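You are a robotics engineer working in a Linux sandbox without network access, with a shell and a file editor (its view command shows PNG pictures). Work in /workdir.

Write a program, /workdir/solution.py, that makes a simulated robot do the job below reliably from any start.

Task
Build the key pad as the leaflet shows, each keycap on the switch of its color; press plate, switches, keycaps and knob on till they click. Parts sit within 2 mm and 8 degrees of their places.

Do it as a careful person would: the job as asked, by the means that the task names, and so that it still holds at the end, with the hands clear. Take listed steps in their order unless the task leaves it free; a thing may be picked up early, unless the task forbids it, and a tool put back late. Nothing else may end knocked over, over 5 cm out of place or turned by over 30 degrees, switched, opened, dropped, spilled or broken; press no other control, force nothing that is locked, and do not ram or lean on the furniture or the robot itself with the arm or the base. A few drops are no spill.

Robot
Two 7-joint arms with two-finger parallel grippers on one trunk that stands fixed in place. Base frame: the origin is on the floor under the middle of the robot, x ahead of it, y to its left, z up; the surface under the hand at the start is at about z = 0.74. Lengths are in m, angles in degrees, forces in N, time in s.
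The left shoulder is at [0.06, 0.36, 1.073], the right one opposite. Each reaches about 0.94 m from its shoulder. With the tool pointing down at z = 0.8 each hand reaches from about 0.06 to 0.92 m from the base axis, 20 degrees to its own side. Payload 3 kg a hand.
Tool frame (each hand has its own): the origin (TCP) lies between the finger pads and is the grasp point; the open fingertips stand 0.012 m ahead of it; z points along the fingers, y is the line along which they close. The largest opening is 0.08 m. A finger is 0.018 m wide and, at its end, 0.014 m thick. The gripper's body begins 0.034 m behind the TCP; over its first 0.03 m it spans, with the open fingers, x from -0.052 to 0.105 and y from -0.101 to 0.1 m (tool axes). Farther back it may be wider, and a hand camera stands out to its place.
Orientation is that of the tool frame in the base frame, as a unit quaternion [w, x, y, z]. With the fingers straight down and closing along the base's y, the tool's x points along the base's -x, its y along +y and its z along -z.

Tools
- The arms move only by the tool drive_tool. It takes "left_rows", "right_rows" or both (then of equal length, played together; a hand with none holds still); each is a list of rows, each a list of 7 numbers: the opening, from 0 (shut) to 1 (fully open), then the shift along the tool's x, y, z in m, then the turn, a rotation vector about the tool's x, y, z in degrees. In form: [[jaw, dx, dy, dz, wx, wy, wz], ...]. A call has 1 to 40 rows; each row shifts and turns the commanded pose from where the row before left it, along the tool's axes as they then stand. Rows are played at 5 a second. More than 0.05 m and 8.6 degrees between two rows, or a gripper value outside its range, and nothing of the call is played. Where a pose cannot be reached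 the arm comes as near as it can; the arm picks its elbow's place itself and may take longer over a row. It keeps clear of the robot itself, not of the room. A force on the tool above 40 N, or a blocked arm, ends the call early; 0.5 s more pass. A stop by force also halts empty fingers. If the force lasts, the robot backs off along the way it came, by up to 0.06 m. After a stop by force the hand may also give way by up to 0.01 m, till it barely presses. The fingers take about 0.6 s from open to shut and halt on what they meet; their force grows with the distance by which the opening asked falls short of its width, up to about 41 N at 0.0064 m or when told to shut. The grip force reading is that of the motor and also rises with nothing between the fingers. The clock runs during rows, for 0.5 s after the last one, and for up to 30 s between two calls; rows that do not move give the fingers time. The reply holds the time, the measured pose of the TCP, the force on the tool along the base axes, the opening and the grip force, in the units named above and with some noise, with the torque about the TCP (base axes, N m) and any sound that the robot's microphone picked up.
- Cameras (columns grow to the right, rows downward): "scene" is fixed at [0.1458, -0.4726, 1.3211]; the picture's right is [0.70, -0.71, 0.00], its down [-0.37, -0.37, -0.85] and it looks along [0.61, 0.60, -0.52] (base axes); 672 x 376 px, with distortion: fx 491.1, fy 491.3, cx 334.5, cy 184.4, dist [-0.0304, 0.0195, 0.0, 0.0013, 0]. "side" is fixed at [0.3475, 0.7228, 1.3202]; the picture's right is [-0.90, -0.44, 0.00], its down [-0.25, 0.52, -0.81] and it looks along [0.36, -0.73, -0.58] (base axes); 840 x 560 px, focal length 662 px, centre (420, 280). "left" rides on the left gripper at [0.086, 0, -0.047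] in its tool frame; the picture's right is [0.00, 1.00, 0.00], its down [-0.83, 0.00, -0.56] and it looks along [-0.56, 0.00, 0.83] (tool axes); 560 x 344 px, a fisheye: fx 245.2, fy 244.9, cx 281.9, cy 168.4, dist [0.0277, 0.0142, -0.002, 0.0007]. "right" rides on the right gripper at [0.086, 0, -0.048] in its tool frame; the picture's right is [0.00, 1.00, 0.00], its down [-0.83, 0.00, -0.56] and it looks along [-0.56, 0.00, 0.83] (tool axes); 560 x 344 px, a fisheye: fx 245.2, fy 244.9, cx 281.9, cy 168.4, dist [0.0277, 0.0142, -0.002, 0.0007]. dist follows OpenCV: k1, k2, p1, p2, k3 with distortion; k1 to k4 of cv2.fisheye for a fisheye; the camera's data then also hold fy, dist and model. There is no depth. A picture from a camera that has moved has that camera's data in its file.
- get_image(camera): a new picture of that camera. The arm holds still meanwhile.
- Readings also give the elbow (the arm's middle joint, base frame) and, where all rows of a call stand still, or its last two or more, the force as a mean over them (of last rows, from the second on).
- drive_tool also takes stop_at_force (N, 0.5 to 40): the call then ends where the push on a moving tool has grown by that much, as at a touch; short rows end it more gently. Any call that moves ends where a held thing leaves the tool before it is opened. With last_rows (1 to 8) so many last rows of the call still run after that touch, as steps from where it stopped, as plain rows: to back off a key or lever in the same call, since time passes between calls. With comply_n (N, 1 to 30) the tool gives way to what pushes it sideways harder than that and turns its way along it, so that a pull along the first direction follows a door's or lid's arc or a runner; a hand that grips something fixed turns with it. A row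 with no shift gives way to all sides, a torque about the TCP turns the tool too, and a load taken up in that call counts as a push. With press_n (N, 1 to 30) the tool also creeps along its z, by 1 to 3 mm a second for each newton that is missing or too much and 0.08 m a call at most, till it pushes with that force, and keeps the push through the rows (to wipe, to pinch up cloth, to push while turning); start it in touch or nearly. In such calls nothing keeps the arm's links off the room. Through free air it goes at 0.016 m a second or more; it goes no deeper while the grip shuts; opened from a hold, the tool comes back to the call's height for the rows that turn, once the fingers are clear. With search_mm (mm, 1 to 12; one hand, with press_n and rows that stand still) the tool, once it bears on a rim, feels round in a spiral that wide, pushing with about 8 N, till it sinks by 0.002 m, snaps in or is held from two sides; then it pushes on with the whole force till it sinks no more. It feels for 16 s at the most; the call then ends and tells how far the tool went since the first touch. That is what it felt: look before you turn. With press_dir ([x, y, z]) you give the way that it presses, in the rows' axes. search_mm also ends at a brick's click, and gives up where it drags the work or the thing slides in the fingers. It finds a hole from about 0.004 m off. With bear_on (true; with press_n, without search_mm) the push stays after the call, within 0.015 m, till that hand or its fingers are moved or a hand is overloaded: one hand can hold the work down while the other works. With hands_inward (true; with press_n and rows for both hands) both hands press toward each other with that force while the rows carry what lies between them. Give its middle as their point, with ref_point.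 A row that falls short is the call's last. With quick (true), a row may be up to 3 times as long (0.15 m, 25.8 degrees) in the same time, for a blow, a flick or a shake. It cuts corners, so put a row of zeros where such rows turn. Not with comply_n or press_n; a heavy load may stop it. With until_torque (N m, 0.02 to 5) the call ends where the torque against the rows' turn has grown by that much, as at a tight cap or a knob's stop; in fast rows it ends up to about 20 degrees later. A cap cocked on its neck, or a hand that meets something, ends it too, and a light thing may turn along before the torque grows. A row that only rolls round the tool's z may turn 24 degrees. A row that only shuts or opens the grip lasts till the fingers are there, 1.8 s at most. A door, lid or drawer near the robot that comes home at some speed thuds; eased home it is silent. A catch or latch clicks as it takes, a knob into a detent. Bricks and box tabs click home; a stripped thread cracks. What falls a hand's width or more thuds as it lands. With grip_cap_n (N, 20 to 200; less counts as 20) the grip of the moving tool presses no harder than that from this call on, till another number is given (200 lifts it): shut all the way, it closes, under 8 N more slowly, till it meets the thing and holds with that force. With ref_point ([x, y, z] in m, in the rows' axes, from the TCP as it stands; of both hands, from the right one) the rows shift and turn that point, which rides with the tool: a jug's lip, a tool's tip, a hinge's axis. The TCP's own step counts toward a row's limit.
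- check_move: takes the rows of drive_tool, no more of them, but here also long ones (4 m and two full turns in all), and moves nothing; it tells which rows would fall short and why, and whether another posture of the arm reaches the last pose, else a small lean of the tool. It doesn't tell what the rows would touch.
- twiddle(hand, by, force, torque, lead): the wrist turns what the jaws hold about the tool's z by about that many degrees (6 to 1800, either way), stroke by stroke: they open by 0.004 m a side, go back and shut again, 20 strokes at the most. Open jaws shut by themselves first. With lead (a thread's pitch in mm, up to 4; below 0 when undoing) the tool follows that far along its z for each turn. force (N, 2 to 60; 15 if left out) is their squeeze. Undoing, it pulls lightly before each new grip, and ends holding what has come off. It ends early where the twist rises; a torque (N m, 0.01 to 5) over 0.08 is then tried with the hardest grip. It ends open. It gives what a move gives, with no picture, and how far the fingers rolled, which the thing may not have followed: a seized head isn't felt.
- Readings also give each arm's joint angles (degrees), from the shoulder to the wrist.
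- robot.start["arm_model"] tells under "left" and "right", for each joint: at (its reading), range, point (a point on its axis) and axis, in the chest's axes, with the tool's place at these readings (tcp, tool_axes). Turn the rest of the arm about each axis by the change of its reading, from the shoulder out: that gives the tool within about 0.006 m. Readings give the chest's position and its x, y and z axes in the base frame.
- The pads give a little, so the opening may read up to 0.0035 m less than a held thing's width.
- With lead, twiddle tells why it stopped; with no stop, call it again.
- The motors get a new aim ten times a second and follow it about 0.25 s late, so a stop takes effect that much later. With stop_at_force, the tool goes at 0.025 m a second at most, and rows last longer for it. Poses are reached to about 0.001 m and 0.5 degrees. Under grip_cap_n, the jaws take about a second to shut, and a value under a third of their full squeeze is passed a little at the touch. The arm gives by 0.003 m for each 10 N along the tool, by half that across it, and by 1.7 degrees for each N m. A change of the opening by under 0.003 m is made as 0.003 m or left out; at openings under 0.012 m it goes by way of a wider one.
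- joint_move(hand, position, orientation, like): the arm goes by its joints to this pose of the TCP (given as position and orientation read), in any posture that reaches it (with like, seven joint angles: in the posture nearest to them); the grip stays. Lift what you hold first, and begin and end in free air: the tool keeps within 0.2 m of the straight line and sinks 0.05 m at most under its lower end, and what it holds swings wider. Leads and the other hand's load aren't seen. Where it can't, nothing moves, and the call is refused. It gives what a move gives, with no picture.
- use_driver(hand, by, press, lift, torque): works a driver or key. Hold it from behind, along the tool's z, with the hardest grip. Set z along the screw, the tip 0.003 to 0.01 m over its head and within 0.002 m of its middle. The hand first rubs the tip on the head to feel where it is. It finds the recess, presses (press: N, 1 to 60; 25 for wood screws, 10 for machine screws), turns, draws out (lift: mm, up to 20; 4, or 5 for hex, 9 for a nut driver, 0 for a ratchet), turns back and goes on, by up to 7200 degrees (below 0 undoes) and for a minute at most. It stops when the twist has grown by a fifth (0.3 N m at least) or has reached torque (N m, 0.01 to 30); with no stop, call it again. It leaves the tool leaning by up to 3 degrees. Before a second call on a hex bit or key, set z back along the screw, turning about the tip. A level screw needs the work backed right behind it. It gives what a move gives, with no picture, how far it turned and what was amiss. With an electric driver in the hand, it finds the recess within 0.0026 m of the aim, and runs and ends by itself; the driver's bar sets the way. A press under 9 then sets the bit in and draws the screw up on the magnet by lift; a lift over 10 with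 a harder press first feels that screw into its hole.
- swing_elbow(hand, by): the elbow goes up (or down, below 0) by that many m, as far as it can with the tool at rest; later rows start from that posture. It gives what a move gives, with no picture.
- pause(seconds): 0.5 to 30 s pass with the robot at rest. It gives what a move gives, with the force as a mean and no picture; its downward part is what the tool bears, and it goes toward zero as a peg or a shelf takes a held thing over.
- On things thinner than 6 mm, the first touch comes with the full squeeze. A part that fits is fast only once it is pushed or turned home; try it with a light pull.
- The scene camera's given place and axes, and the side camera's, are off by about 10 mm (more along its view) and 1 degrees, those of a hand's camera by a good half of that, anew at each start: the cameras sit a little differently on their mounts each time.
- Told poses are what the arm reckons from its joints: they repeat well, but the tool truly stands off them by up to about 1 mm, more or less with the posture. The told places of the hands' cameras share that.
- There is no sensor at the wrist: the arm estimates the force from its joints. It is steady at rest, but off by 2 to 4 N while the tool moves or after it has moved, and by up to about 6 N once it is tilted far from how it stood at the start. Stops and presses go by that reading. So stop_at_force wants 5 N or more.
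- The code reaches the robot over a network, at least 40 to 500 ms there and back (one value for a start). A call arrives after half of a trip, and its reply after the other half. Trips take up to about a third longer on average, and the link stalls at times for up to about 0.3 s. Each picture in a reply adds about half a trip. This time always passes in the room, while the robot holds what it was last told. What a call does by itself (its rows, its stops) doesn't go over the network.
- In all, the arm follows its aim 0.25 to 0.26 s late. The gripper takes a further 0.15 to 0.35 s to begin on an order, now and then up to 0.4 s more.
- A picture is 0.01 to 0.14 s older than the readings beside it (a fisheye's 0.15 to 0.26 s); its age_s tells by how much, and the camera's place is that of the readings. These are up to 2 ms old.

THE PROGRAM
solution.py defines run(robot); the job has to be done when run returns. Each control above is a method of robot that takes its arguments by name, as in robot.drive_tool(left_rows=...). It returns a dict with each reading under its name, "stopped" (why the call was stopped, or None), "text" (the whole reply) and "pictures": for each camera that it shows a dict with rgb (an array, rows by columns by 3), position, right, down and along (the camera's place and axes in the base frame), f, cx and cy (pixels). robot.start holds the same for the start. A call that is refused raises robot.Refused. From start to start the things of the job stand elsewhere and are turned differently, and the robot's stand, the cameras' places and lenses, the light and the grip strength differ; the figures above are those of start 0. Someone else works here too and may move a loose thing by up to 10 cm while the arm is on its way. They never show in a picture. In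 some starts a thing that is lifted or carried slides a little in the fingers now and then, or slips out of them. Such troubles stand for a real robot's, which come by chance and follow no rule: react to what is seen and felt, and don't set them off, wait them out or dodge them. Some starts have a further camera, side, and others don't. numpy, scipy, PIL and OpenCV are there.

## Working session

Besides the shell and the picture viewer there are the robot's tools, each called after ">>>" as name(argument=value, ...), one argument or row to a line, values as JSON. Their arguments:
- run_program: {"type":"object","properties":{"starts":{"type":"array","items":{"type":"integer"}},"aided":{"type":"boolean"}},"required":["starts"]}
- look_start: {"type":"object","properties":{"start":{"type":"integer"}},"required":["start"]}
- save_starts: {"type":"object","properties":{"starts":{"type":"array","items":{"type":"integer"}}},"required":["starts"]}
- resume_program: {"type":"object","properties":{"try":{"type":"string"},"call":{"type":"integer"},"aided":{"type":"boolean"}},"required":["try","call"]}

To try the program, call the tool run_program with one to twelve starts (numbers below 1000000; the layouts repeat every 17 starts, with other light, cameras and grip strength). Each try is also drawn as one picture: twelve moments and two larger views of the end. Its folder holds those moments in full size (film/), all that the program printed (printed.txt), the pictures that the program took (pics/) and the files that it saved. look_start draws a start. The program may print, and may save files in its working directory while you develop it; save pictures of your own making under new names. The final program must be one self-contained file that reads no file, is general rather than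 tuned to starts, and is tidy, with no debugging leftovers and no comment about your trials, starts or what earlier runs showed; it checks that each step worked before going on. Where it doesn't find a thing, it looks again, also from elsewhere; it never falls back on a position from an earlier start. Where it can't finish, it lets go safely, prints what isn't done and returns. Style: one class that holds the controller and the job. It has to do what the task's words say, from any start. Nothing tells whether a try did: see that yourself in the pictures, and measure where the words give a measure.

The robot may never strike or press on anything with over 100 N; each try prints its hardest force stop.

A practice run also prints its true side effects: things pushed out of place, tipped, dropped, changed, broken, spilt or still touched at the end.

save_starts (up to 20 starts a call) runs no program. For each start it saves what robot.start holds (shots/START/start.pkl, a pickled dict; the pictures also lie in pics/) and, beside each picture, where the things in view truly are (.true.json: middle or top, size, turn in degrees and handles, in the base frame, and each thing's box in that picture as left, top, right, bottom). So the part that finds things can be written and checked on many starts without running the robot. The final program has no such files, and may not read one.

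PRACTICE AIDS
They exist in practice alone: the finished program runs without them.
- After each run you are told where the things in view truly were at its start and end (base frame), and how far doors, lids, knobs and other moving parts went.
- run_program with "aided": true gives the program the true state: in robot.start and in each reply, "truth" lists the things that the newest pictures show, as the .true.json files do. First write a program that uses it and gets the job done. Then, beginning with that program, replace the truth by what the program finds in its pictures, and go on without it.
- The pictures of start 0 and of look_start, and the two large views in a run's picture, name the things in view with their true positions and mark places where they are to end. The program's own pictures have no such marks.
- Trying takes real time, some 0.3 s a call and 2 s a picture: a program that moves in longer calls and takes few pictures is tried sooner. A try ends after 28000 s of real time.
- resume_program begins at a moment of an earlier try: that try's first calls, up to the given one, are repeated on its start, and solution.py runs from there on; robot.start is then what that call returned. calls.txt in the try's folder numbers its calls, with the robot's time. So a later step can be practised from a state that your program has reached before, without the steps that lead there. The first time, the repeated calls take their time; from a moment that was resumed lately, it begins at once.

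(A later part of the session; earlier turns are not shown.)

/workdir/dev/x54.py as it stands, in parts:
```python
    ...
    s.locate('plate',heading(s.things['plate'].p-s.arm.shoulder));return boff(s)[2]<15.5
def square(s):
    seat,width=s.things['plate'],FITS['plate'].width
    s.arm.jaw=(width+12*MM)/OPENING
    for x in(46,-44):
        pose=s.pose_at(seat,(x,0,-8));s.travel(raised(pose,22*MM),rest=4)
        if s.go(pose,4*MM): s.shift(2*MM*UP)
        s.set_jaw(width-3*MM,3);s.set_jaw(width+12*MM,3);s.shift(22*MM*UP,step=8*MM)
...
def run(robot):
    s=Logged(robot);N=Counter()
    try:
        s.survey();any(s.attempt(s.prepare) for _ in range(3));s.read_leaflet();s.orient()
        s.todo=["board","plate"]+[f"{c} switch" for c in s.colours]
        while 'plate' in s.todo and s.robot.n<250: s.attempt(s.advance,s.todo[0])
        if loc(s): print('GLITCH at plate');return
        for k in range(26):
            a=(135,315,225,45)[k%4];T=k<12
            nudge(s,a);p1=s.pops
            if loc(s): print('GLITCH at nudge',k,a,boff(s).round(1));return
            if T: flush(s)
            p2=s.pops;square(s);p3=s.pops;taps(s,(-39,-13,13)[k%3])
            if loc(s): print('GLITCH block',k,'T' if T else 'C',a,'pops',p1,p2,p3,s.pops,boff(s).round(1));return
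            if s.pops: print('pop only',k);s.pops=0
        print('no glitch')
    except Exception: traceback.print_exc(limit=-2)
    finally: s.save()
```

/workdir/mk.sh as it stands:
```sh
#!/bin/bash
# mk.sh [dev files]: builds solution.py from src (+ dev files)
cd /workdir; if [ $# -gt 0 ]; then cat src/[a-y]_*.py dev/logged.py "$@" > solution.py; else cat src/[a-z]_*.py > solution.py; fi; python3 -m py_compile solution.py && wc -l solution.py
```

>>> run_program(
  starts=[0,2,8,13,16,19,25,26],
  aided=true,
)

```text
start 0: the program ran to its end; ended at 0 s after 0 calls; force stops 0; side effects: none; picture: runs/073_start0/film.png
truly, at the start (base frame, m): pad base middle [0.651, 0.102, 0.754], turned -152.0 degrees; pad circuit board middle [0.735, 0.304, 0.768], turned -105.0 degrees; switch plate middle [0.643, 0.328, 0.757], turned -105.0 degrees; red switch middle [0.648, -0.072, 0.752], turned 47.0 degrees; yellow switch middle [0.737, -0.028, 0.752], turned -27.0 degrees; blue switch middle [0.882, -0.189, 0.748], turned 142.0 degrees; green switch middle [0.65, -0.033, 0.752], turned -176.0 degrees; orange switch middle [0.684, -0.037, 0.752], turned -94.0 degrees; purple switch middle [0.574, -0.118, 0.748], turned -18.0 degrees; red keycap middle [0.76, -0.09, 0.749], turned 170.0 degrees; yellow keycap middle [0.762, -0.125, 0.749], turned -90.0 degrees; blue keycap middle [0.736, -0.167, 0.749], turned 76.0 degrees; green keycap middle [0.662, -0.123, 0.749], turned -113.0 degrees; orange keycap middle [0.647, -0.166, 0.749], turned 104.0 degrees; purple keycap middle [0.722, -0.124, 0.749], turned -35.0 degrees; volume knob middle [0.616, -0.126, 0.752], turned -19.0 degrees
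truly, at the end (base frame, m): pad base middle [0.651, 0.102, 0.754], turned -152.0 degrees; pad circuit board middle [0.735, 0.304, 0.768], turned -105.0 degrees; switch plate middle [0.643, 0.328, 0.757], turned -105.0 degrees; red switch middle [0.648, -0.072, 0.752], turned 47.0 degrees; yellow switch middle [0.737, -0.028, 0.752], turned -27.0 degrees; blue switch middle [0.882, -0.189, 0.748], turned 142.0 degrees; green switch middle [0.65, -0.033, 0.752], turned -176.0 degrees; orange switch middle [0.684, -0.037, 0.752], turned -94.0 degrees; purple switch middle [0.574, -0.118, 0.748], turned -18.0 degrees; red keycap middle [0.76, -0.09, 0.749], turned 170.0 degrees; yellow keycap middle [0.762, -0.125, 0.749], turned -90.0 degrees; blue keycap middle [0.736, -0.167, 0.749], turned 76.0 degrees; green keycap middle [0.662, -0.123, 0.749], turned -113.0 degrees; orange keycap middle [0.647, -0.166, 0.749], turned 104.0 degrees; purple keycap middle [0.722, -0.124, 0.749], turned -35.0 degrees; volume knob middle [0.616, -0.126, 0.752], turned -19.0 degrees
Traceback (most recent call last):
  File "solution.py", line 514, in probes_of
    frame = border(140, 68, 3, 0)[0]
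            ~~~~~~^^^^^^^^^^^^^^^
  File "solution.py", line 496, in border
    points, normals = square(0 * UP, width, depth, z, count, 0.75)
                      ~~~~~~^^^^^^^^^^^^^^^^^^^^^^^^^^^^^^^^^^^^^^
TypeError: square() takes 1 positional argument but 6 were given

start 2: the program ran to its end; ended at 0 s after 0 calls; force stops 0; side effects: none; picture: runs/073_start2/film.png
truly, at the start (base frame, m): pad base middle [0.667, 0.123, 0.754], turned -30.0 degrees; pad circuit board middle [0.745, 0.308, 0.767], turned 49.0 degrees; switch plate middle [0.64, 0.329, 0.757], turned -91.0 degrees; red switch middle [0.8, 0.004, 0.748], turned -34.0 degrees; yellow switch middle [0.639, -0.155, 0.752], turned 155.0 degrees; blue switch middle [0.805, -0.185, 0.748], turned 155.0 degrees; green switch middle [0.595, -0.055, 0.752], turned 2.0 degrees; orange switch middle [0.606, -0.104, 0.752], turned 84.0 degrees; purple switch middle [0.72, -0.129, 0.752], turned 122.0 degrees; red keycap middle [0.602, -0.155, 0.749], turned -9.0 degrees; yellow keycap middle [0.776, -0.144, 0.749], turned 27.0 degrees; blue keycap middle [0.781, -0.038, 0.749], turned 0.0 degrees; green keycap middle [0.659, -0.033, 0.749], turned -125.0 degrees; orange keycap middle [0.808, -0.087, 0.745], turned -3.0 degrees; purple keycap middle [0.725, -0.048, 0.749], turned 89.0 degrees; volume knob middle [0.657, -0.108, 0.752], turned -114.0 degrees
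truly, at the end (base frame, m): pad base middle [0.667, 0.123, 0.754], turned -30.0 degrees; pad circuit board middle [0.745, 0.308, 0.767], turned 49.0 degrees; switch plate middle [0.64, 0.329, 0.757], turned -91.0 degrees; red switch middle [0.8, 0.004, 0.748], turned -34.0 degrees; yellow switch middle [0.639, -0.155, 0.752], turned 155.0 degrees; blue switch middle [0.805, -0.185, 0.748], turned 155.0 degrees; green switch middle [0.595, -0.055, 0.752], turned 2.0 degrees; orange switch middle [0.606, -0.104, 0.752], turned 84.0 degrees; purple switch middle [0.72, -0.129, 0.752], turned 122.0 degrees; red keycap middle [0.602, -0.155, 0.749], turned -9.0 degrees; yellow keycap middle [0.776, -0.144, 0.749], turned 27.0 degrees; blue keycap middle [0.781, -0.038, 0.749], turned 0.0 degrees; green keycap middle [0.659, -0.033, 0.749], turned -125.0 degrees; orange keycap middle [0.808, -0.087, 0.745], turned -3.0 degrees; purple keycap middle [0.725, -0.048, 0.749], turned 89.0 degrees; volume knob middle [0.657, -0.108, 0.752], turned -114.0 degrees
Traceback (most recent call last):
  File "solution.py", line 514, in probes_of
    frame = border(140, 68, 3, 0)[0]
            ~~~~~~^^^^^^^^^^^^^^^
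  File "solution.py", line 496, in border
    points, normals = square(0 * UP, width, depth, z, count, 0.75)
                      ~~~~~~^^^^^^^^^^^^^^^^^^^^^^^^^^^^^^^^^^^^^^
TypeError: square() takes 1 positional argument but 6 were given

start 8: the program ran to its end; ended at 0 s after 0 calls; force stops 0; side effects: none; picture: runs/073_start8/film.png
truly, at the start (base frame, m): pad base middle [0.67, -0.168, 0.754], turned -34.0 degrees; pad circuit board middle [0.604, -0.359, 0.768], turned 94.0 degrees; switch plate middle [0.699, -0.352, 0.757], turned 94.0 degrees; red switch middle [0.726, 0.031, 0.752], turned -69.0 degrees; yellow switch middle [0.574, 0.025, 0.752], turned 60.0 degrees; blue switch middle [0.606, 0.12, 0.752], turned -3.0 degrees; green switch middle [0.735, -0.013, 0.752], turned 90.0 degrees; orange switch middle [0.704, 0.066, 0.752], turned -27.0 degrees; purple switch middle [0.706, 0.113, 0.752], turned 121.0 degrees; red keycap middle [0.743, 0.118, 0.749], turned 129.0 degrees; yellow keycap middle [0.675, -0.027, 0.749], turned -36.0 degrees; blue keycap middle [0.588, -0.013, 0.749], turned 90.0 degrees; green keycap middle [0.772, -0.055, 0.745], turned 94.0 degrees; orange keycap middle [0.683, 0.013, 0.749], turned 51.0 degrees; purple keycap middle [0.636, -0.013, 0.749], turned 90.0 degrees; volume knob middle [0.72, -0.071, 0.748], turned -58.0 degrees
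truly, at the end (base frame, m): pad base middle [0.67, -0.168, 0.754], turned -34.0 degrees; pad circuit board middle [0.604, -0.359, 0.768], turned 94.0 degrees; switch plate middle [0.699, -0.352, 0.757], turned 94.0 degrees; red switch middle [0.726, 0.031, 0.752], turned -69.0 degrees; yellow switch middle [0.574, 0.025, 0.752], turned 60.0 degrees; blue switch middle [0.606, 0.12, 0.752], turned -3.0 degrees; green switch middle [0.735, -0.013, 0.752], turned 90.0 degrees; orange switch middle [0.704, 0.066, 0.752], turned -27.0 degrees; purple switch middle [0.706, 0.113, 0.752], turned 121.0 degrees; red keycap middle [0.743, 0.118, 0.749], turned 129.0 degrees; yellow keycap middle [0.675, -0.027, 0.749], turned -36.0 degrees; blue keycap middle [0.588, -0.013, 0.749], turned 90.0 degrees; green keycap middle [0.772, -0.055, 0.745], turned 94.0 degrees; orange keycap middle [0.683, 0.013, 0.749], turned 51.0 degrees; purple keycap middle [0.636, -0.013, 0.749], turned 90.0 degrees; volume knob middle [0.72, -0.071, 0.748], turned -58.0 degrees
Traceback (most recent call last):
  File "solution.py", line 514, in probes_of
    frame = border(140, 68, 3, 0)[0]
            ~~~~~~^^^^^^^^^^^^^^^
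  File "solution.py", line 496, in border
    points, normals = square(0 * UP, width, depth, z, count, 0.75)
                      ~~~~~~^^^^^^^^^^^^^^^^^^^^^^^^^^^^^^^^^^^^^^
TypeError: square() takes 1 positional argument but 6 were given

start 13: the program ran to its end; ended at 0 s after 0 calls; force stops 0; side effects: none; picture: runs/073_start13/film.png
truly, at the start (base frame, m): pad base middle [0.698, -0.241, 0.754], turned 159.0 degrees; pad circuit board middle [0.651, -0.433, 0.766], turned 173.0 degrees; switch plate middle [0.759, -0.415, 0.757], turned 91.0 degrees; red switch middle [0.789, -0.028, 0.752], turned 178.0 degrees; yellow switch middle [0.785, 0.025, 0.752], turned 90.0 degrees; blue switch middle [0.598, -0.101, 0.748], turned -38.0 degrees; green switch middle [0.696, -0.013, 0.752], turned -177.0 degrees; orange switch middle [0.755, -0.068, 0.752], turned -66.0 degrees; purple switch middle [0.748, 0.069, 0.752], turned 2.0 degrees; red keycap middle [0.638, -0.026, 0.749], turned 72.0 degrees; yellow keycap middle [0.625, 0.057, 0.749], turned -94.0 degrees; blue keycap middle [0.638, -0.063, 0.749], turned 90.0 degrees; green keycap middle [0.79, 0.061, 0.749], turned -155.0 degrees; orange keycap middle [0.797, -0.072, 0.749], turned -21.0 degrees; purple keycap middle [0.686, -0.063, 0.749], turned 90.0 degrees; volume knob middle [0.749, -0.021, 0.752], turned -176.0 degrees
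truly, at the end (base frame, m): pad base middle [0.698, -0.241, 0.754], turned 159.0 degrees; pad circuit board middle [0.651, -0.433, 0.766], turned 173.0 degrees; switch plate middle [0.759, -0.415, 0.757], turned 91.0 degrees; red switch middle [0.789, -0.028, 0.752], turned 178.0 degrees; yellow switch middle [0.785, 0.025, 0.752], turned 90.0 degrees; blue switch middle [0.598, -0.101, 0.748], turned -38.0 degrees; green switch middle [0.696, -0.013, 0.752], turned -177.0 degrees; orange switch middle [0.755, -0.068, 0.752], turned -66.0 degrees; purple switch middle [0.748, 0.069, 0.752], turned 2.0 degrees; red keycap middle [0.638, -0.026, 0.749], turned 72.0 degrees; yellow keycap middle [0.625, 0.057, 0.749], turned -94.0 degrees; blue keycap middle [0.638, -0.063, 0.749], turned 90.0 degrees; green keycap middle [0.79, 0.061, 0.749], turned -155.0 degrees; orange keycap middle [0.797, -0.072, 0.749], turned -21.0 degrees; purple keycap middle [0.686, -0.063, 0.749], turned 90.0 degrees; volume knob middle [0.749, -0.021, 0.752], turned -176.0 degrees
Traceback (most recent call last):
  File "solution.py", line 514, in probes_of
    frame = border(140, 68, 3, 0)[0]
            ~~~~~~^^^^^^^^^^^^^^^
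  File "solution.py", line 496, in border
    points, normals = square(0 * UP, width, depth, z, count, 0.75)
                      ~~~~~~^^^^^^^^^^^^^^^^^^^^^^^^^^^^^^^^^^^^^^
TypeError: square() takes 1 positional argument but 6 were given

start 16: the program ran to its end; ended at 0 s after 0 calls; force stops 0; side effects: none; picture: runs/073_start16/film.png
truly, at the start (base frame, m): pad base middle [0.669, -0.141, 0.754], turned -172.0 degrees; pad circuit board middle [0.592, -0.442, 0.765], turned 26.0 degrees; switch plate middle [0.703, -0.368, 0.757], turned 87.0 degrees; red switch middle [0.657, 0.069, 0.752], turned -11.0 degrees; yellow switch middle [0.545, 0.089, 0.749], turned -105.0 degrees; blue switch middle [0.739, 0.032, 0.752], turned 36.0 degrees; green switch middle [0.622, 0.117, 0.752], turned -77.0 degrees; orange switch middle [0.701, -0.025, 0.752], turned -42.0 degrees; purple switch middle [0.718, 0.145, 0.749], turned 106.0 degrees; red keycap middle [0.603, 0.065, 0.749], turned -5.0 degrees; yellow keycap middle [0.741, 0.077, 0.749], turned 21.0 degrees; blue keycap middle [0.631, 0.025, 0.749], turned -61.0 degrees; green keycap middle [0.64, -0.028, 0.749], turned -38.0 degrees; orange keycap middle [0.658, 0.119, 0.749], turned 72.0 degrees; purple keycap middle [0.545, 0.011, 0.745], turned -1.0 degrees; volume knob middle [0.695, 0.078, 0.752], turned -107.0 degrees
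truly, at the end (base frame, m): pad base middle [0.669, -0.141, 0.754], turned -172.0 degrees; pad circuit board middle [0.592, -0.442, 0.765], turned 26.0 degrees; switch plate middle [0.703, -0.368, 0.757], turned 87.0 degrees; red switch middle [0.657, 0.069, 0.752], turned -11.0 degrees; yellow switch middle [0.545, 0.089, 0.749], turned -105.0 degrees; blue switch middle [0.739, 0.032, 0.752], turned 36.0 degrees; green switch middle [0.622, 0.117, 0.752], turned -77.0 degrees; orange switch middle [0.701, -0.025, 0.752], turned -42.0 degrees; purple switch middle [0.718, 0.145, 0.749], turned 106.0 degrees; red keycap middle [0.603, 0.065, 0.749], turned -5.0 degrees; yellow keycap middle [0.741, 0.077, 0.749], turned 21.0 degrees; blue keycap middle [0.631, 0.025, 0.749], turned -61.0 degrees; green keycap middle [0.64, -0.028, 0.749], turned -38.0 degrees; orange keycap middle [0.658, 0.119, 0.749], turned 72.0 degrees; purple keycap middle [0.545, 0.011, 0.745], turned -1.0 degrees; volume knob middle [0.695, 0.078, 0.752], turned -107.0 degrees
Traceback (most recent call last):
  File "solution.py", line 514, in probes_of
    frame = border(140, 68, 3, 0)[0]
            ~~~~~~^^^^^^^^^^^^^^^
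  File "solution.py", line 496, in border
    points, normals = square(0 * UP, width, depth, z, count, 0.75)
                      ~~~~~~^^^^^^^^^^^^^^^^^^^^^^^^^^^^^^^^^^^^^^
TypeError: square() takes 1 positional argument but 6 were given

start 19: the program ran to its end; ended at 0 s after 0 calls; force stops 0; side effects: none; picture: runs/073_start19/film.png
truly, at the start (base frame, m): pad base middle [0.667, 0.123, 0.754], turned -30.0 degrees; pad circuit board middle [0.745, 0.308, 0.767], turned 49.0 degrees; switch plate middle [0.64, 0.329, 0.757], turned -91.0 degrees; red switch middle [0.8, 0.004, 0.748], turned -34.0 degrees; yellow switch middle [0.639, -0.155, 0.752], turned 155.0 degrees; blue switch middle [0.805, -0.185, 0.748], turned 155.0 degrees; green switch middle [0.595, -0.055, 0.752], turned 2.0 degrees; orange switch middle [0.606, -0.104, 0.752], turned 84.0 degrees; purple switch middle [0.72, -0.129, 0.752], turned 122.0 degrees; red keycap middle [0.602, -0.155, 0.749], turned -9.0 degrees; yellow keycap middle [0.776, -0.144, 0.749], turned 27.0 degrees; blue keycap middle [0.781, -0.038, 0.749], turned 0.0 degrees; green keycap middle [0.659, -0.033, 0.749], turned -125.0 degrees; orange keycap middle [0.808, -0.087, 0.745], turned -3.0 degrees; purple keycap middle [0.725, -0.048, 0.749], turned 89.0 degrees; volume knob middle [0.657, -0.108, 0.752], turned -114.0 degrees
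truly, at the end (base frame, m): pad base middle [0.667, 0.123, 0.754], turned -30.0 degrees; pad circuit board middle [0.745, 0.308, 0.767], turned 49.0 degrees; switch plate middle [0.64, 0.329, 0.757], turned -91.0 degrees; red switch middle [0.8, 0.004, 0.748], turned -34.0 degrees; yellow switch middle [0.639, -0.155, 0.752], turned 155.0 degrees; blue switch middle [0.805, -0.185, 0.748], turned 155.0 degrees; green switch middle [0.595, -0.055, 0.752], turned 2.0 degrees; orange switch middle [0.606, -0.104, 0.752], turned 84.0 degrees; purple switch middle [0.72, -0.129, 0.752], turned 122.0 degrees; red keycap middle [0.602, -0.155, 0.749], turned -9.0 degrees; yellow keycap middle [0.776, -0.144, 0.749], turned 27.0 degrees; blue keycap middle [0.781, -0.038, 0.749], turned 0.0 degrees; green keycap middle [0.659, -0.033, 0.749], turned -125.0 degrees; orange keycap middle [0.808, -0.087, 0.745], turned -3.0 degrees; purple keycap middle [0.725, -0.048, 0.749], turned 89.0 degrees; volume knob middle [0.657, -0.108, 0.752], turned -114.0 degrees
Traceback (most recent call last):
  File "solution.py", line 514, in probes_of
    frame = border(140, 68, 3, 0)[0]
            ~~~~~~^^^^^^^^^^^^^^^
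  File "solution.py", line 496, in border
    points, normals = square(0 * UP, width, depth, z, count, 0.75)
                      ~~~~~~^^^^^^^^^^^^^^^^^^^^^^^^^^^^^^^^^^^^^^
TypeError: square() takes 1 positional argument but 6 were given

start 25: the program ran to its end; ended at 0 s after 0 calls; force stops 0; side effects: none; picture: runs/073_start25/film.png
truly, at the start (base frame, m): pad base middle [0.67, -0.168, 0.754], turned -34.0 degrees; pad circuit board middle [0.604, -0.359, 0.768], turned 94.0 degrees; switch plate middle [0.699, -0.352, 0.757], turned 94.0 degrees; red switch middle [0.726, 0.031, 0.752], turned -69.0 degrees; yellow switch middle [0.574, 0.025, 0.752], turned 60.0 degrees; blue switch middle [0.606, 0.12, 0.752], turned -3.0 degrees; green switch middle [0.735, -0.013, 0.752], turned 90.0 degrees; orange switch middle [0.704, 0.066, 0.752], turned -27.0 degrees; purple switch middle [0.706, 0.113, 0.752], turned 121.0 degrees; red keycap middle [0.743, 0.118, 0.749], turned 129.0 degrees; yellow keycap middle [0.675, -0.027, 0.749], turned -36.0 degrees; blue keycap middle [0.588, -0.013, 0.749], turned 90.0 degrees; green keycap middle [0.772, -0.055, 0.745], turned 94.0 degrees; orange keycap middle [0.683, 0.013, 0.749], turned 51.0 degrees; purple keycap middle [0.636, -0.013, 0.749], turned 90.0 degrees; volume knob middle [0.72, -0.071, 0.748], turned -58.0 degrees
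truly, at the end (base frame, m): pad base middle [0.67, -0.168, 0.754], turned -34.0 degrees; pad circuit board middle [0.604, -0.359, 0.768], turned 94.0 degrees; switch plate middle [0.699, -0.352, 0.757], turned 94.0 degrees; red switch middle [0.726, 0.031, 0.752], turned -69.0 degrees; yellow switch middle [0.574, 0.025, 0.752], turned 60.0 degrees; blue switch middle [0.606, 0.12, 0.752], turned -3.0 degrees; green switch middle [0.735, -0.013, 0.752], turned 90.0 degrees; orange switch middle [0.704, 0.066, 0.752], turned -27.0 degrees; purple switch middle [0.706, 0.113, 0.752], turned 121.0 degrees; red keycap middle [0.743, 0.118, 0.749], turned 129.0 degrees; yellow keycap middle [0.675, -0.027, 0.749], turned -36.0 degrees; blue keycap middle [0.588, -0.013, 0.749], turned 90.0 degrees; green keycap middle [0.772, -0.055, 0.745], turned 94.0 degrees; orange keycap middle [0.683, 0.013, 0.749], turned 51.0 degrees; purple keycap middle [0.636, -0.013, 0.749], turned 90.0 degrees; volume knob middle [0.72, -0.071, 0.748], turned -58.0 degrees
Traceback (most recent call last):
  File "solution.py", line 514, in probes_of
    frame = border(140, 68, 3, 0)[0]
            ~~~~~~^^^^^^^^^^^^^^^
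  File "solution.py", line 496, in border
    points, normals = square(0 * UP, width, depth, z, count, 0.75)
                      ~~~~~~^^^^^^^^^^^^^^^^^^^^^^^^^^^^^^^^^^^^^^
TypeError: square() takes 1 positional argument but 6 were given

start 26: the program ran to its end; ended at 0 s after 0 calls; force stops 0; side effects: none; picture: runs/073_start26/film.png
truly, at the start (base frame, m): pad base middle [0.714, -0.223, 0.754], turned -90.0 degrees; pad circuit board middle [0.667, -0.479, 0.767], turned 55.0 degrees; switch plate middle [0.758, -0.416, 0.757], turned 89.0 degrees; red switch middle [0.737, -0.019, 0.752], turned 90.0 degrees; yellow switch middle [0.642, 0.055, 0.752], turned -91.0 degrees; blue switch middle [0.78, -0.017, 0.752], turned 8.0 degrees; green switch middle [0.73, 0.014, 0.752], turned 70.0 degrees; orange switch middle [0.826, 0.077, 0.749], turned 54.0 degrees; purple switch middle [0.746, 0.07, 0.752], turned 141.0 degrees; red keycap middle [0.686, -0.019, 0.749], turned 90.0 degrees; yellow keycap middle [0.768, 0.021, 0.749], turned 92.0 degrees; blue keycap middle [0.638, -0.063, 0.749], turned 90.0 degrees; green keycap middle [0.791, -0.078, 0.749], turned 23.0 degrees; orange keycap middle [0.686, 0.025, 0.749], turned 90.0 degrees; purple keycap middle [0.725, -0.08, 0.749], turned 62.0 degrees; volume knob middle [0.71, 0.063, 0.752], turned 90.0 degrees
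truly, at the end (base frame, m): pad base middle [0.714, -0.223, 0.754], turned -90.0 degrees; pad circuit board middle [0.667, -0.479, 0.767], turned 55.0 degrees; switch plate middle [0.758, -0.416, 0.757], turned 89.0 degrees; red switch middle [0.737, -0.019, 0.752], turned 90.0 degrees; yellow switch middle [0.642, 0.055, 0.752], turned -91.0 degrees; blue switch middle [0.78, -0.017, 0.752], turned 8.0 degrees; green switch middle [0.73, 0.014, 0.752], turned 70.0 degrees; orange switch middle [0.826, 0.077, 0.749], turned 54.0 degrees; purple switch middle [0.746, 0.07, 0.752], turned 141.0 degrees; red keycap middle [0.686, -0.019, 0.749], turned 90.0 degrees; yellow keycap middle [0.768, 0.021, 0.749], turned 92.0 degrees; blue keycap middle [0.638, -0.063, 0.749], turned 90.0 degrees; green keycap middle [0.791, -0.078, 0.749], turned 23.0 degrees; orange keycap middle [0.686, 0.025, 0.749], turned 90.0 degrees; purple keycap middle [0.725, -0.08, 0.749], turned 62.0 degrees; volume knob middle [0.71, 0.063, 0.752], turned 90.0 degrees
Traceback (most recent call last):
  File "solution.py", line 514, in probes_of
    frame = border(140, 68, 3, 0)[0]
            ~~~~~~^^^^^^^^^^^^^^^
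  File "solution.py", line 496, in border
    points, normals = square(0 * UP, width, depth, z, count, 0.75)
                      ~~~~~~^^^^^^^^^^^^^^^^^^^^^^^^^^^^^^^^^^^^^^
TypeError: square() takes 1 positional argument but 6 were given
```

```bash
cd /workdir; sed -i 's/def square(s)/def pinch2(s)/; s/;square(s);/;pinch2(s);/' dev/x54.py
cat >> mk.sh <<'E'
grep -oE "^(def|class) \w+" solution.py | sort | uniq -d | sed 's/^/DUPLICATE: /'
E
./mk.sh dev/x54.py
```

```text
2014 solution.py
```

>>> run_program(
  starts=[0,2,8,13,16,19,25,26],
  aided=true,
)

```text
start 0: the program ran to its end; ended at 2090 s after 1030 calls; force stops 0; side effects: none; picture: runs/074_start0/film.png
truly, at the start (base frame, m): pad base middle [0.651, 0.102, 0.754], turned -152.0 degrees; pad circuit board middle [0.735, 0.304, 0.768], turned -105.0 degrees; switch plate middle [0.643, 0.328, 0.757], turned -105.0 degrees; red switch middle [0.648, -0.072, 0.752], turned 47.0 degrees; yellow switch middle [0.737, -0.028, 0.752], turned -27.0 degrees; blue switch middle [0.882, -0.189, 0.748], turned 142.0 degrees; green switch middle [0.65, -0.033, 0.752], turned -176.0 degrees; orange switch middle [0.684, -0.037, 0.752], turned -94.0 degrees; purple switch middle [0.574, -0.118, 0.748], turned -18.0 degrees; red keycap middle [0.76, -0.09, 0.749], turned 170.0 degrees; yellow keycap middle [0.762, -0.125, 0.749], turned -90.0 degrees; blue keycap middle [0.736, -0.167, 0.749], turned 76.0 degrees; green keycap middle [0.662, -0.123, 0.749], turned -113.0 degrees; orange keycap middle [0.647, -0.166, 0.749], turned 104.0 degrees; purple keycap middle [0.722, -0.124, 0.749], turned -35.0 degrees; volume knob middle [0.616, -0.126, 0.752], turned -19.0 degrees
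truly, at the end (base frame, m): pad base middle [0.659, 0.126, 0.754], turned -159.0 degrees; pad circuit board middle [0.659, 0.125, 0.77], turned -159.0 degrees; switch plate middle [0.659, 0.126, 0.763], turned -159.0 degrees; red switch middle [0.648, -0.072, 0.752], turned 47.0 degrees; yellow switch middle [0.737, -0.028, 0.752], turned -27.0 degrees; blue switch middle [0.882, -0.189, 0.748], turned 142.0 degrees; green switch middle [0.65, -0.033, 0.752], turned -176.0 degrees; orange switch middle [0.684, -0.037, 0.752], turned -94.0 degrees; purple switch middle [0.574, -0.118, 0.748], turned -18.0 degrees; red keycap middle [0.76, -0.09, 0.749], turned 170.0 degrees; yellow keycap middle [0.762, -0.125, 0.749], turned -90.0 degrees; blue keycap middle [0.736, -0.167, 0.749], turned 76.0 degrees; green keycap middle [0.662, -0.123, 0.749], turned -113.0 degrees; orange keycap middle [0.647, -0.166, 0.749], turned 104.0 degrees; purple keycap middle [0.722, -0.124, 0.749], turned -35.0 degrees; volume knob middle [0.616, -0.126, 0.752], turned -19.0 degrees
no glitch

start 2: the program ran to its end; ended at 1569 s after 726 calls; force stops 0; side effects: none; picture: runs/074_start2/film.png
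truly, at the start (base frame, m): pad base middle [0.667, 0.123, 0.754], turned -30.0 degrees; pad circuit board middle [0.745, 0.308, 0.767], turned 49.0 degrees; switch plate middle [0.64, 0.329, 0.757], turned -91.0 degrees; red switch middle [0.8, 0.004, 0.748], turned -34.0 degrees; yellow switch middle [0.639, -0.155, 0.752], turned 155.0 degrees; blue switch middle [0.805, -0.185, 0.748], turned 155.0 degrees; green switch middle [0.595, -0.055, 0.752], turned 2.0 degrees; orange switch middle [0.606, -0.104, 0.752], turned 84.0 degrees; purple switch middle [0.72, -0.129, 0.752], turned 122.0 degrees; red keycap middle [0.602, -0.155, 0.749], turned -9.0 degrees; yellow keycap middle [0.776, -0.144, 0.749], turned 27.0 degrees; blue keycap middle [0.781, -0.038, 0.749], turned 0.0 degrees; green keycap middle [0.659, -0.033, 0.749], turned -125.0 degrees; orange keycap middle [0.808, -0.087, 0.745], turned -3.0 degrees; purple keycap middle [0.725, -0.048, 0.749], turned 89.0 degrees; volume knob middle [0.657, -0.108, 0.752], turned -114.0 degrees
truly, at the end (base frame, m): pad base middle [0.655, 0.106, 0.754], turned -38.0 degrees; pad circuit board middle [0.657, 0.105, 0.769], turned -38.0 degrees; switch plate middle [0.655, 0.106, 0.763], turned -38.0 degrees; red switch middle [0.8, 0.004, 0.748], turned -34.0 degrees; yellow switch middle [0.639, -0.155, 0.752], turned 155.0 degrees; blue switch middle [0.805, -0.185, 0.748], turned 155.0 degrees; green switch middle [0.595, -0.055, 0.752], turned 2.0 degrees; orange switch middle [0.606, -0.104, 0.752], turned 84.0 degrees; purple switch middle [0.72, -0.129, 0.752], turned 122.0 degrees; red keycap middle [0.602, -0.155, 0.749], turned -9.0 degrees; yellow keycap middle [0.776, -0.144, 0.749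], turned 27.0 degrees; blue keycap middle [0.781, -0.038, 0.749], turned 0.0 degrees; green keycap middle [0.659, -0.033, 0.749], turned -125.0 degrees; orange keycap middle [0.808, -0.087, 0.745], turned -3.0 degrees; purple keycap middle [0.725, -0.048, 0.749], turned 89.0 degrees; volume knob middle [0.657, -0.108, 0.752], turned -114.0 degrees
GLITCH block 17 C 315 pops 0 0 0 1 [ 2.2  0.4 15. ]

start 8: the program ran to its end; ended at 2214 s after 1060 calls; force stops 0; side effects: none; picture: runs/074_start8/film.png
truly, at the start (base frame, m): pad base middle [0.67, -0.168, 0.754], turned -34.0 degrees; pad circuit board middle [0.604, -0.359, 0.768], turned 94.0 degrees; switch plate middle [0.699, -0.352, 0.757], turned 94.0 degrees; red switch middle [0.726, 0.031, 0.752], turned -69.0 degrees; yellow switch middle [0.574, 0.025, 0.752], turned 60.0 degrees; blue switch middle [0.606, 0.12, 0.752], turned -3.0 degrees; green switch middle [0.735, -0.013, 0.752], turned 90.0 degrees; orange switch middle [0.704, 0.066, 0.752], turned -27.0 degrees; purple switch middle [0.706, 0.113, 0.752], turned 121.0 degrees; red keycap middle [0.743, 0.118, 0.749], turned 129.0 degrees; yellow keycap middle [0.675, -0.027, 0.749], turned -36.0 degrees; blue keycap middle [0.588, -0.013, 0.749], turned 90.0 degrees; green keycap middle [0.772, -0.055, 0.745], turned 94.0 degrees; orange keycap middle [0.683, 0.013, 0.749], turned 51.0 degrees; purple keycap middle [0.636, -0.013, 0.749], turned 90.0 degrees; volume knob middle [0.72, -0.071, 0.748], turned -58.0 degrees
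truly, at the end (base frame, m): pad base middle [0.648, -0.187, 0.754], turned -47.0 degrees; pad circuit board middle [0.648, -0.187, 0.77], turned -47.0 degrees; switch plate middle [0.648, -0.187, 0.763], turned -47.0 degrees; red switch middle [0.726, 0.031, 0.752], turned -69.0 degrees; yellow switch middle [0.574, 0.025, 0.752], turned 60.0 degrees; blue switch middle [0.606, 0.12, 0.752], turned -3.0 degrees; green switch middle [0.735, -0.013, 0.752], turned 90.0 degrees; orange switch middle [0.704, 0.066, 0.752], turned -27.0 degrees; purple switch middle [0.706, 0.113, 0.752], turned 121.0 degrees; red keycap middle [0.743, 0.118, 0.749], turned 129.0 degrees; yellow keycap middle [0.675, -0.027, 0.749], turned -36.0 degrees; blue keycap middle [0.588, -0.013, 0.749], turned 90.0 degrees; green keycap middle [0.772, -0.055, 0.745], turned 94.0 degrees; orange keycap middle [0.683, 0.013, 0.749], turned 51.0 degrees; purple keycap middle [0.636, -0.013, 0.749], turned 90.0 degrees; volume knob middle [0.72, -0.071, 0.748], turned -58.0 degrees
no glitch

start 13: the program ran to its end; ended at 1697 s after 837 calls; force stops 0; side effects: none; picture: runs/074_start13/film.png
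truly, at the start (base frame, m): pad base middle [0.698, -0.241, 0.754], turned 159.0 degrees; pad circuit board middle [0.651, -0.433, 0.766], turned 173.0 degrees; switch plate middle [0.759, -0.415, 0.757], turned 91.0 degrees; red switch middle [0.789, -0.028, 0.752], turned 178.0 degrees; yellow switch middle [0.785, 0.025, 0.752], turned 90.0 degrees; blue switch middle [0.598, -0.101, 0.748], turned -38.0 degrees; green switch middle [0.696, -0.013, 0.752], turned -177.0 degrees; orange switch middle [0.755, -0.068, 0.752], turned -66.0 degrees; purple switch middle [0.748, 0.069, 0.752], turned 2.0 degrees; red keycap middle [0.638, -0.026, 0.749], turned 72.0 degrees; yellow keycap middle [0.625, 0.057, 0.749], turned -94.0 degrees; blue keycap middle [0.638, -0.063, 0.749], turned 90.0 degrees; green keycap middle [0.79, 0.061, 0.749], turned -155.0 degrees; orange keycap middle [0.797, -0.072, 0.749], turned -21.0 degrees; purple keycap middle [0.686, -0.063, 0.749], turned 90.0 degrees; volume knob middle [0.749, -0.021, 0.752], turned -176.0 degrees
truly, at the end (base frame, m): pad base middle [0.695, -0.228, 0.754], turned 158.0 degrees; pad circuit board middle [0.699, -0.229, 0.769], turned -22.0 degrees; switch plate middle [0.696, -0.228, 0.763], turned -22.0 degrees; red switch middle [0.789, -0.028, 0.752], turned 178.0 degrees; yellow switch middle [0.785, 0.025, 0.752], turned 90.0 degrees; blue switch middle [0.598, -0.101, 0.748], turned -38.0 degrees; green switch middle [0.696, -0.013, 0.752], turned -177.0 degrees; orange switch middle [0.755, -0.068, 0.752], turned -66.0 degrees; purple switch middle [0.748, 0.069, 0.752], turned 2.0 degrees; red keycap middle [0.638, -0.026, 0.749], turned 72.0 degrees; yellow keycap middle [0.625,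 0.057, 0.749], turned -94.0 degrees; blue keycap middle [0.638, -0.063, 0.749], turned 90.0 degrees; green keycap middle [0.79, 0.061, 0.749], turned -155.0 degrees; orange keycap middle [0.797, -0.072, 0.749], turned -21.0 degrees; purple keycap middle [0.686, -0.063, 0.749], turned 90.0 degrees; volume knob middle [0.749, -0.021, 0.752], turned -176.0 degrees
GLITCH block 21 C 315 pops 0 0 0 1 [ 4.1  0.6 15. ]

start 16: the program ran to its end; ended at 1881 s after 954 calls; force stops 0; side effects: none; picture: runs/074_start16/film.png
truly, at the start (base frame, m): pad base middle [0.669, -0.141, 0.754], turned -172.0 degrees; pad circuit board middle [0.592, -0.442, 0.765], turned 26.0 degrees; switch plate middle [0.703, -0.368, 0.757], turned 87.0 degrees; red switch middle [0.657, 0.069, 0.752], turned -11.0 degrees; yellow switch middle [0.545, 0.089, 0.749], turned -105.0 degrees; blue switch middle [0.739, 0.032, 0.752], turned 36.0 degrees; green switch middle [0.622, 0.117, 0.752], turned -77.0 degrees; orange switch middle [0.701, -0.025, 0.752], turned -42.0 degrees; purple switch middle [0.718, 0.145, 0.749], turned 106.0 degrees; red keycap middle [0.603, 0.065, 0.749], turned -5.0 degrees; yellow keycap middle [0.741, 0.077, 0.749], turned 21.0 degrees; blue keycap middle [0.631, 0.025, 0.749], turned -61.0 degrees; green keycap middle [0.64, -0.028, 0.749], turned -38.0 degrees; orange keycap middle [0.658, 0.119, 0.749], turned 72.0 degrees; purple keycap middle [0.545, 0.011, 0.745], turned -1.0 degrees; volume knob middle [0.695, 0.078, 0.752], turned -107.0 degrees
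truly, at the end (base frame, m): pad base middle [0.687, -0.197, 0.754], turned -160.0 degrees; pad circuit board middle [0.687, -0.197, 0.77], turned -160.0 degrees; switch plate middle [0.687, -0.197, 0.763], turned -160.0 degrees; red switch middle [0.657, 0.069, 0.752], turned -11.0 degrees; yellow switch middle [0.545, 0.089, 0.749], turned -105.0 degrees; blue switch middle [0.739, 0.032, 0.752], turned 36.0 degrees; green switch middle [0.622, 0.117, 0.752], turned -77.0 degrees; orange switch middle [0.701, -0.025, 0.752], turned -42.0 degrees; purple switch middle [0.718, 0.145, 0.749], turned 106.0 degrees; red keycap middle [0.603, 0.065, 0.749], turned -5.0 degrees; yellow keycap middle [0.741, 0.077, 0.749], turned 21.0 degrees; blue keycap middle [0.631, 0.025, 0.749], turned -61.0 degrees; green keycap middle [0.64, -0.028, 0.749], turned -38.0 degrees; orange keycap middle [0.658, 0.119, 0.749], turned 72.0 degrees; purple keycap middle [0.545, 0.011, 0.745], turned -1.0 degrees; volume knob middle [0.695, 0.078, 0.752], turned -107.0 degrees
no glitch

start 19: the program ran to its end; ended at 2058 s after 955 calls; force stops 0; side effects: none; picture: runs/074_start19/film.png
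truly, at the start (base frame, m): pad base middle [0.667, 0.123, 0.754], turned -30.0 degrees; pad circuit board middle [0.745, 0.308, 0.767], turned 49.0 degrees; switch plate middle [0.64, 0.329, 0.757], turned -91.0 degrees; red switch middle [0.8, 0.004, 0.748], turned -34.0 degrees; yellow switch middle [0.639, -0.155, 0.752], turned 155.0 degrees; blue switch middle [0.805, -0.185, 0.748], turned 155.0 degrees; green switch middle [0.595, -0.055, 0.752], turned 2.0 degrees; orange switch middle [0.606, -0.104, 0.752], turned 84.0 degrees; purple switch middle [0.72, -0.129, 0.752], turned 122.0 degrees; red keycap middle [0.602, -0.155, 0.749], turned -9.0 degrees; yellow keycap middle [0.776, -0.144, 0.749], turned 27.0 degrees; blue keycap middle [0.781, -0.038, 0.749], turned 0.0 degrees; green keycap middle [0.659, -0.033, 0.749], turned -125.0 degrees; orange keycap middle [0.808, -0.087, 0.745], turned -3.0 degrees; purple keycap middle [0.725, -0.048, 0.749], turned 89.0 degrees; volume knob middle [0.657, -0.108, 0.752], turned -114.0 degrees
truly, at the end (base frame, m): pad base middle [0.655, 0.106, 0.754], turned -37.0 degrees; pad circuit board middle [0.655, 0.106, 0.77], turned -37.0 degrees; switch plate middle [0.655, 0.106, 0.763], turned -37.0 degrees; red switch middle [0.8, 0.004, 0.748], turned -34.0 degrees; yellow switch middle [0.639, -0.155, 0.752], turned 155.0 degrees; blue switch middle [0.805, -0.185, 0.748], turned 155.0 degrees; green switch middle [0.595, -0.055, 0.752], turned 2.0 degrees; orange switch middle [0.606, -0.104, 0.752], turned 84.0 degrees; purple switch middle [0.72, -0.129, 0.752], turned 122.0 degrees; red keycap middle [0.602, -0.155, 0.749], turned -9.0 degrees; yellow keycap middle [0.776, -0.144, 0.749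], turned 27.0 degrees; blue keycap middle [0.781, -0.038, 0.749], turned 0.0 degrees; green keycap middle [0.659, -0.033, 0.749], turned -125.0 degrees; orange keycap middle [0.808, -0.087, 0.745], turned -3.0 degrees; purple keycap middle [0.725, -0.048, 0.749], turned 89.0 degrees; volume knob middle [0.657, -0.108, 0.752], turned -114.0 degrees
no glitch

start 25: the program ran to its end; ended at 2196 s after 1067 calls; force stops 0; side effects: none; picture: runs/074_start25/film.png
truly, at the start (base frame, m): pad base middle [0.67, -0.168, 0.754], turned -34.0 degrees; pad circuit board middle [0.604, -0.359, 0.768], turned 94.0 degrees; switch plate middle [0.699, -0.352, 0.757], turned 94.0 degrees; red switch middle [0.726, 0.031, 0.752], turned -69.0 degrees; yellow switch middle [0.574, 0.025, 0.752], turned 60.0 degrees; blue switch middle [0.606, 0.12, 0.752], turned -3.0 degrees; green switch middle [0.735, -0.013, 0.752], turned 90.0 degrees; orange switch middle [0.704, 0.066, 0.752], turned -27.0 degrees; purple switch middle [0.706, 0.113, 0.752], turned 121.0 degrees; red keycap middle [0.743, 0.118, 0.749], turned 129.0 degrees; yellow keycap middle [0.675, -0.027, 0.749], turned -36.0 degrees; blue keycap middle [0.588, -0.013, 0.749], turned 90.0 degrees; green keycap middle [0.772, -0.055, 0.745], turned 94.0 degrees; orange keycap middle [0.683, 0.013, 0.749], turned 51.0 degrees; purple keycap middle [0.636, -0.013, 0.749], turned 90.0 degrees; volume knob middle [0.72, -0.071, 0.748], turned -58.0 degrees
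truly, at the end (base frame, m): pad base middle [0.662, -0.157, 0.754], turned -41.0 degrees; pad circuit board middle [0.662, -0.157, 0.77], turned -41.0 degrees; switch plate middle [0.662, -0.157, 0.763], turned -41.0 degrees; red switch middle [0.726, 0.031, 0.752], turned -69.0 degrees; yellow switch middle [0.574, 0.025, 0.752], turned 60.0 degrees; blue switch middle [0.606, 0.12, 0.752], turned -3.0 degrees; green switch middle [0.735, -0.013, 0.752], turned 90.0 degrees; orange switch middle [0.704, 0.066, 0.752], turned -27.0 degrees; purple switch middle [0.706, 0.113, 0.752], turned 121.0 degrees; red keycap middle [0.743, 0.118, 0.749], turned 129.0 degrees; yellow keycap middle [0.675, -0.027, 0.749], turned -36.0 degrees; blue keycap middle [0.588, -0.013, 0.749], turned 90.0 degrees; green keycap middle [0.772, -0.055, 0.745], turned 94.0 degrees; orange keycap middle [0.683, 0.013, 0.749], turned 51.0 degrees; purple keycap middle [0.636, -0.013, 0.749], turned 90.0 degrees; volume knob middle [0.72, -0.071, 0.748], turned -58.0 degrees
no glitch

start 26: the program ran to its end; ended at 2147 s after 1067 calls; force stops 0; side effects: none; picture: runs/074_start26/film.png
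truly, at the start (base frame, m): pad base middle [0.714, -0.223, 0.754], turned -90.0 degrees; pad circuit board middle [0.667, -0.479, 0.767], turned 55.0 degrees; switch plate middle [0.758, -0.416, 0.757], turned 89.0 degrees; red switch middle [0.737, -0.019, 0.752], turned 90.0 degrees; yellow switch middle [0.642, 0.055, 0.752], turned -91.0 degrees; blue switch middle [0.78, -0.017, 0.752], turned 8.0 degrees; green switch middle [0.73, 0.014, 0.752], turned 70.0 degrees; orange switch middle [0.826, 0.077, 0.749], turned 54.0 degrees; purple switch middle [0.746, 0.07, 0.752], turned 141.0 degrees; red keycap middle [0.686, -0.019, 0.749], turned 90.0 degrees; yellow keycap middle [0.768, 0.021, 0.749], turned 92.0 degrees; blue keycap middle [0.638, -0.063, 0.749], turned 90.0 degrees; green keycap middle [0.791, -0.078, 0.749], turned 23.0 degrees; orange keycap middle [0.686, 0.025, 0.749], turned 90.0 degrees; purple keycap middle [0.725, -0.08, 0.749], turned 62.0 degrees; volume knob middle [0.71, 0.063, 0.752], turned 90.0 degrees
truly, at the end (base frame, m): pad base middle [0.744, -0.226, 0.754], turned -99.0 degrees; pad circuit board middle [0.744, -0.225, 0.77], turned 82.0 degrees; switch plate middle [0.744, -0.226, 0.763], turned 81.0 degrees; red switch middle [0.737, -0.019, 0.752], turned 90.0 degrees; yellow switch middle [0.642, 0.055, 0.752], turned -91.0 degrees; blue switch middle [0.78, -0.017, 0.752], turned 8.0 degrees; green switch middle [0.73, 0.014, 0.752], turned 70.0 degrees; orange switch middle [0.826, 0.077, 0.749], turned 54.0 degrees; purple switch middle [0.746, 0.07, 0.752], turned 141.0 degrees; red keycap middle [0.686, -0.019, 0.749], turned 90.0 degrees; yellow keycap middle [0.768, 0.021, 0.749], turned 92.0 degrees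; blue keycap middle [0.638, -0.063, 0.749], turned 90.0 degrees; green keycap middle [0.791, -0.078, 0.749], turned 23.0 degrees; orange keycap middle [0.686, 0.025, 0.749], turned 90.0 degrees; purple keycap middle [0.725, -0.08, 0.749], turned 62.0 degrees; volume knob middle [0.71, 0.063, 0.752], turned 90.0 degrees
no glitch
```

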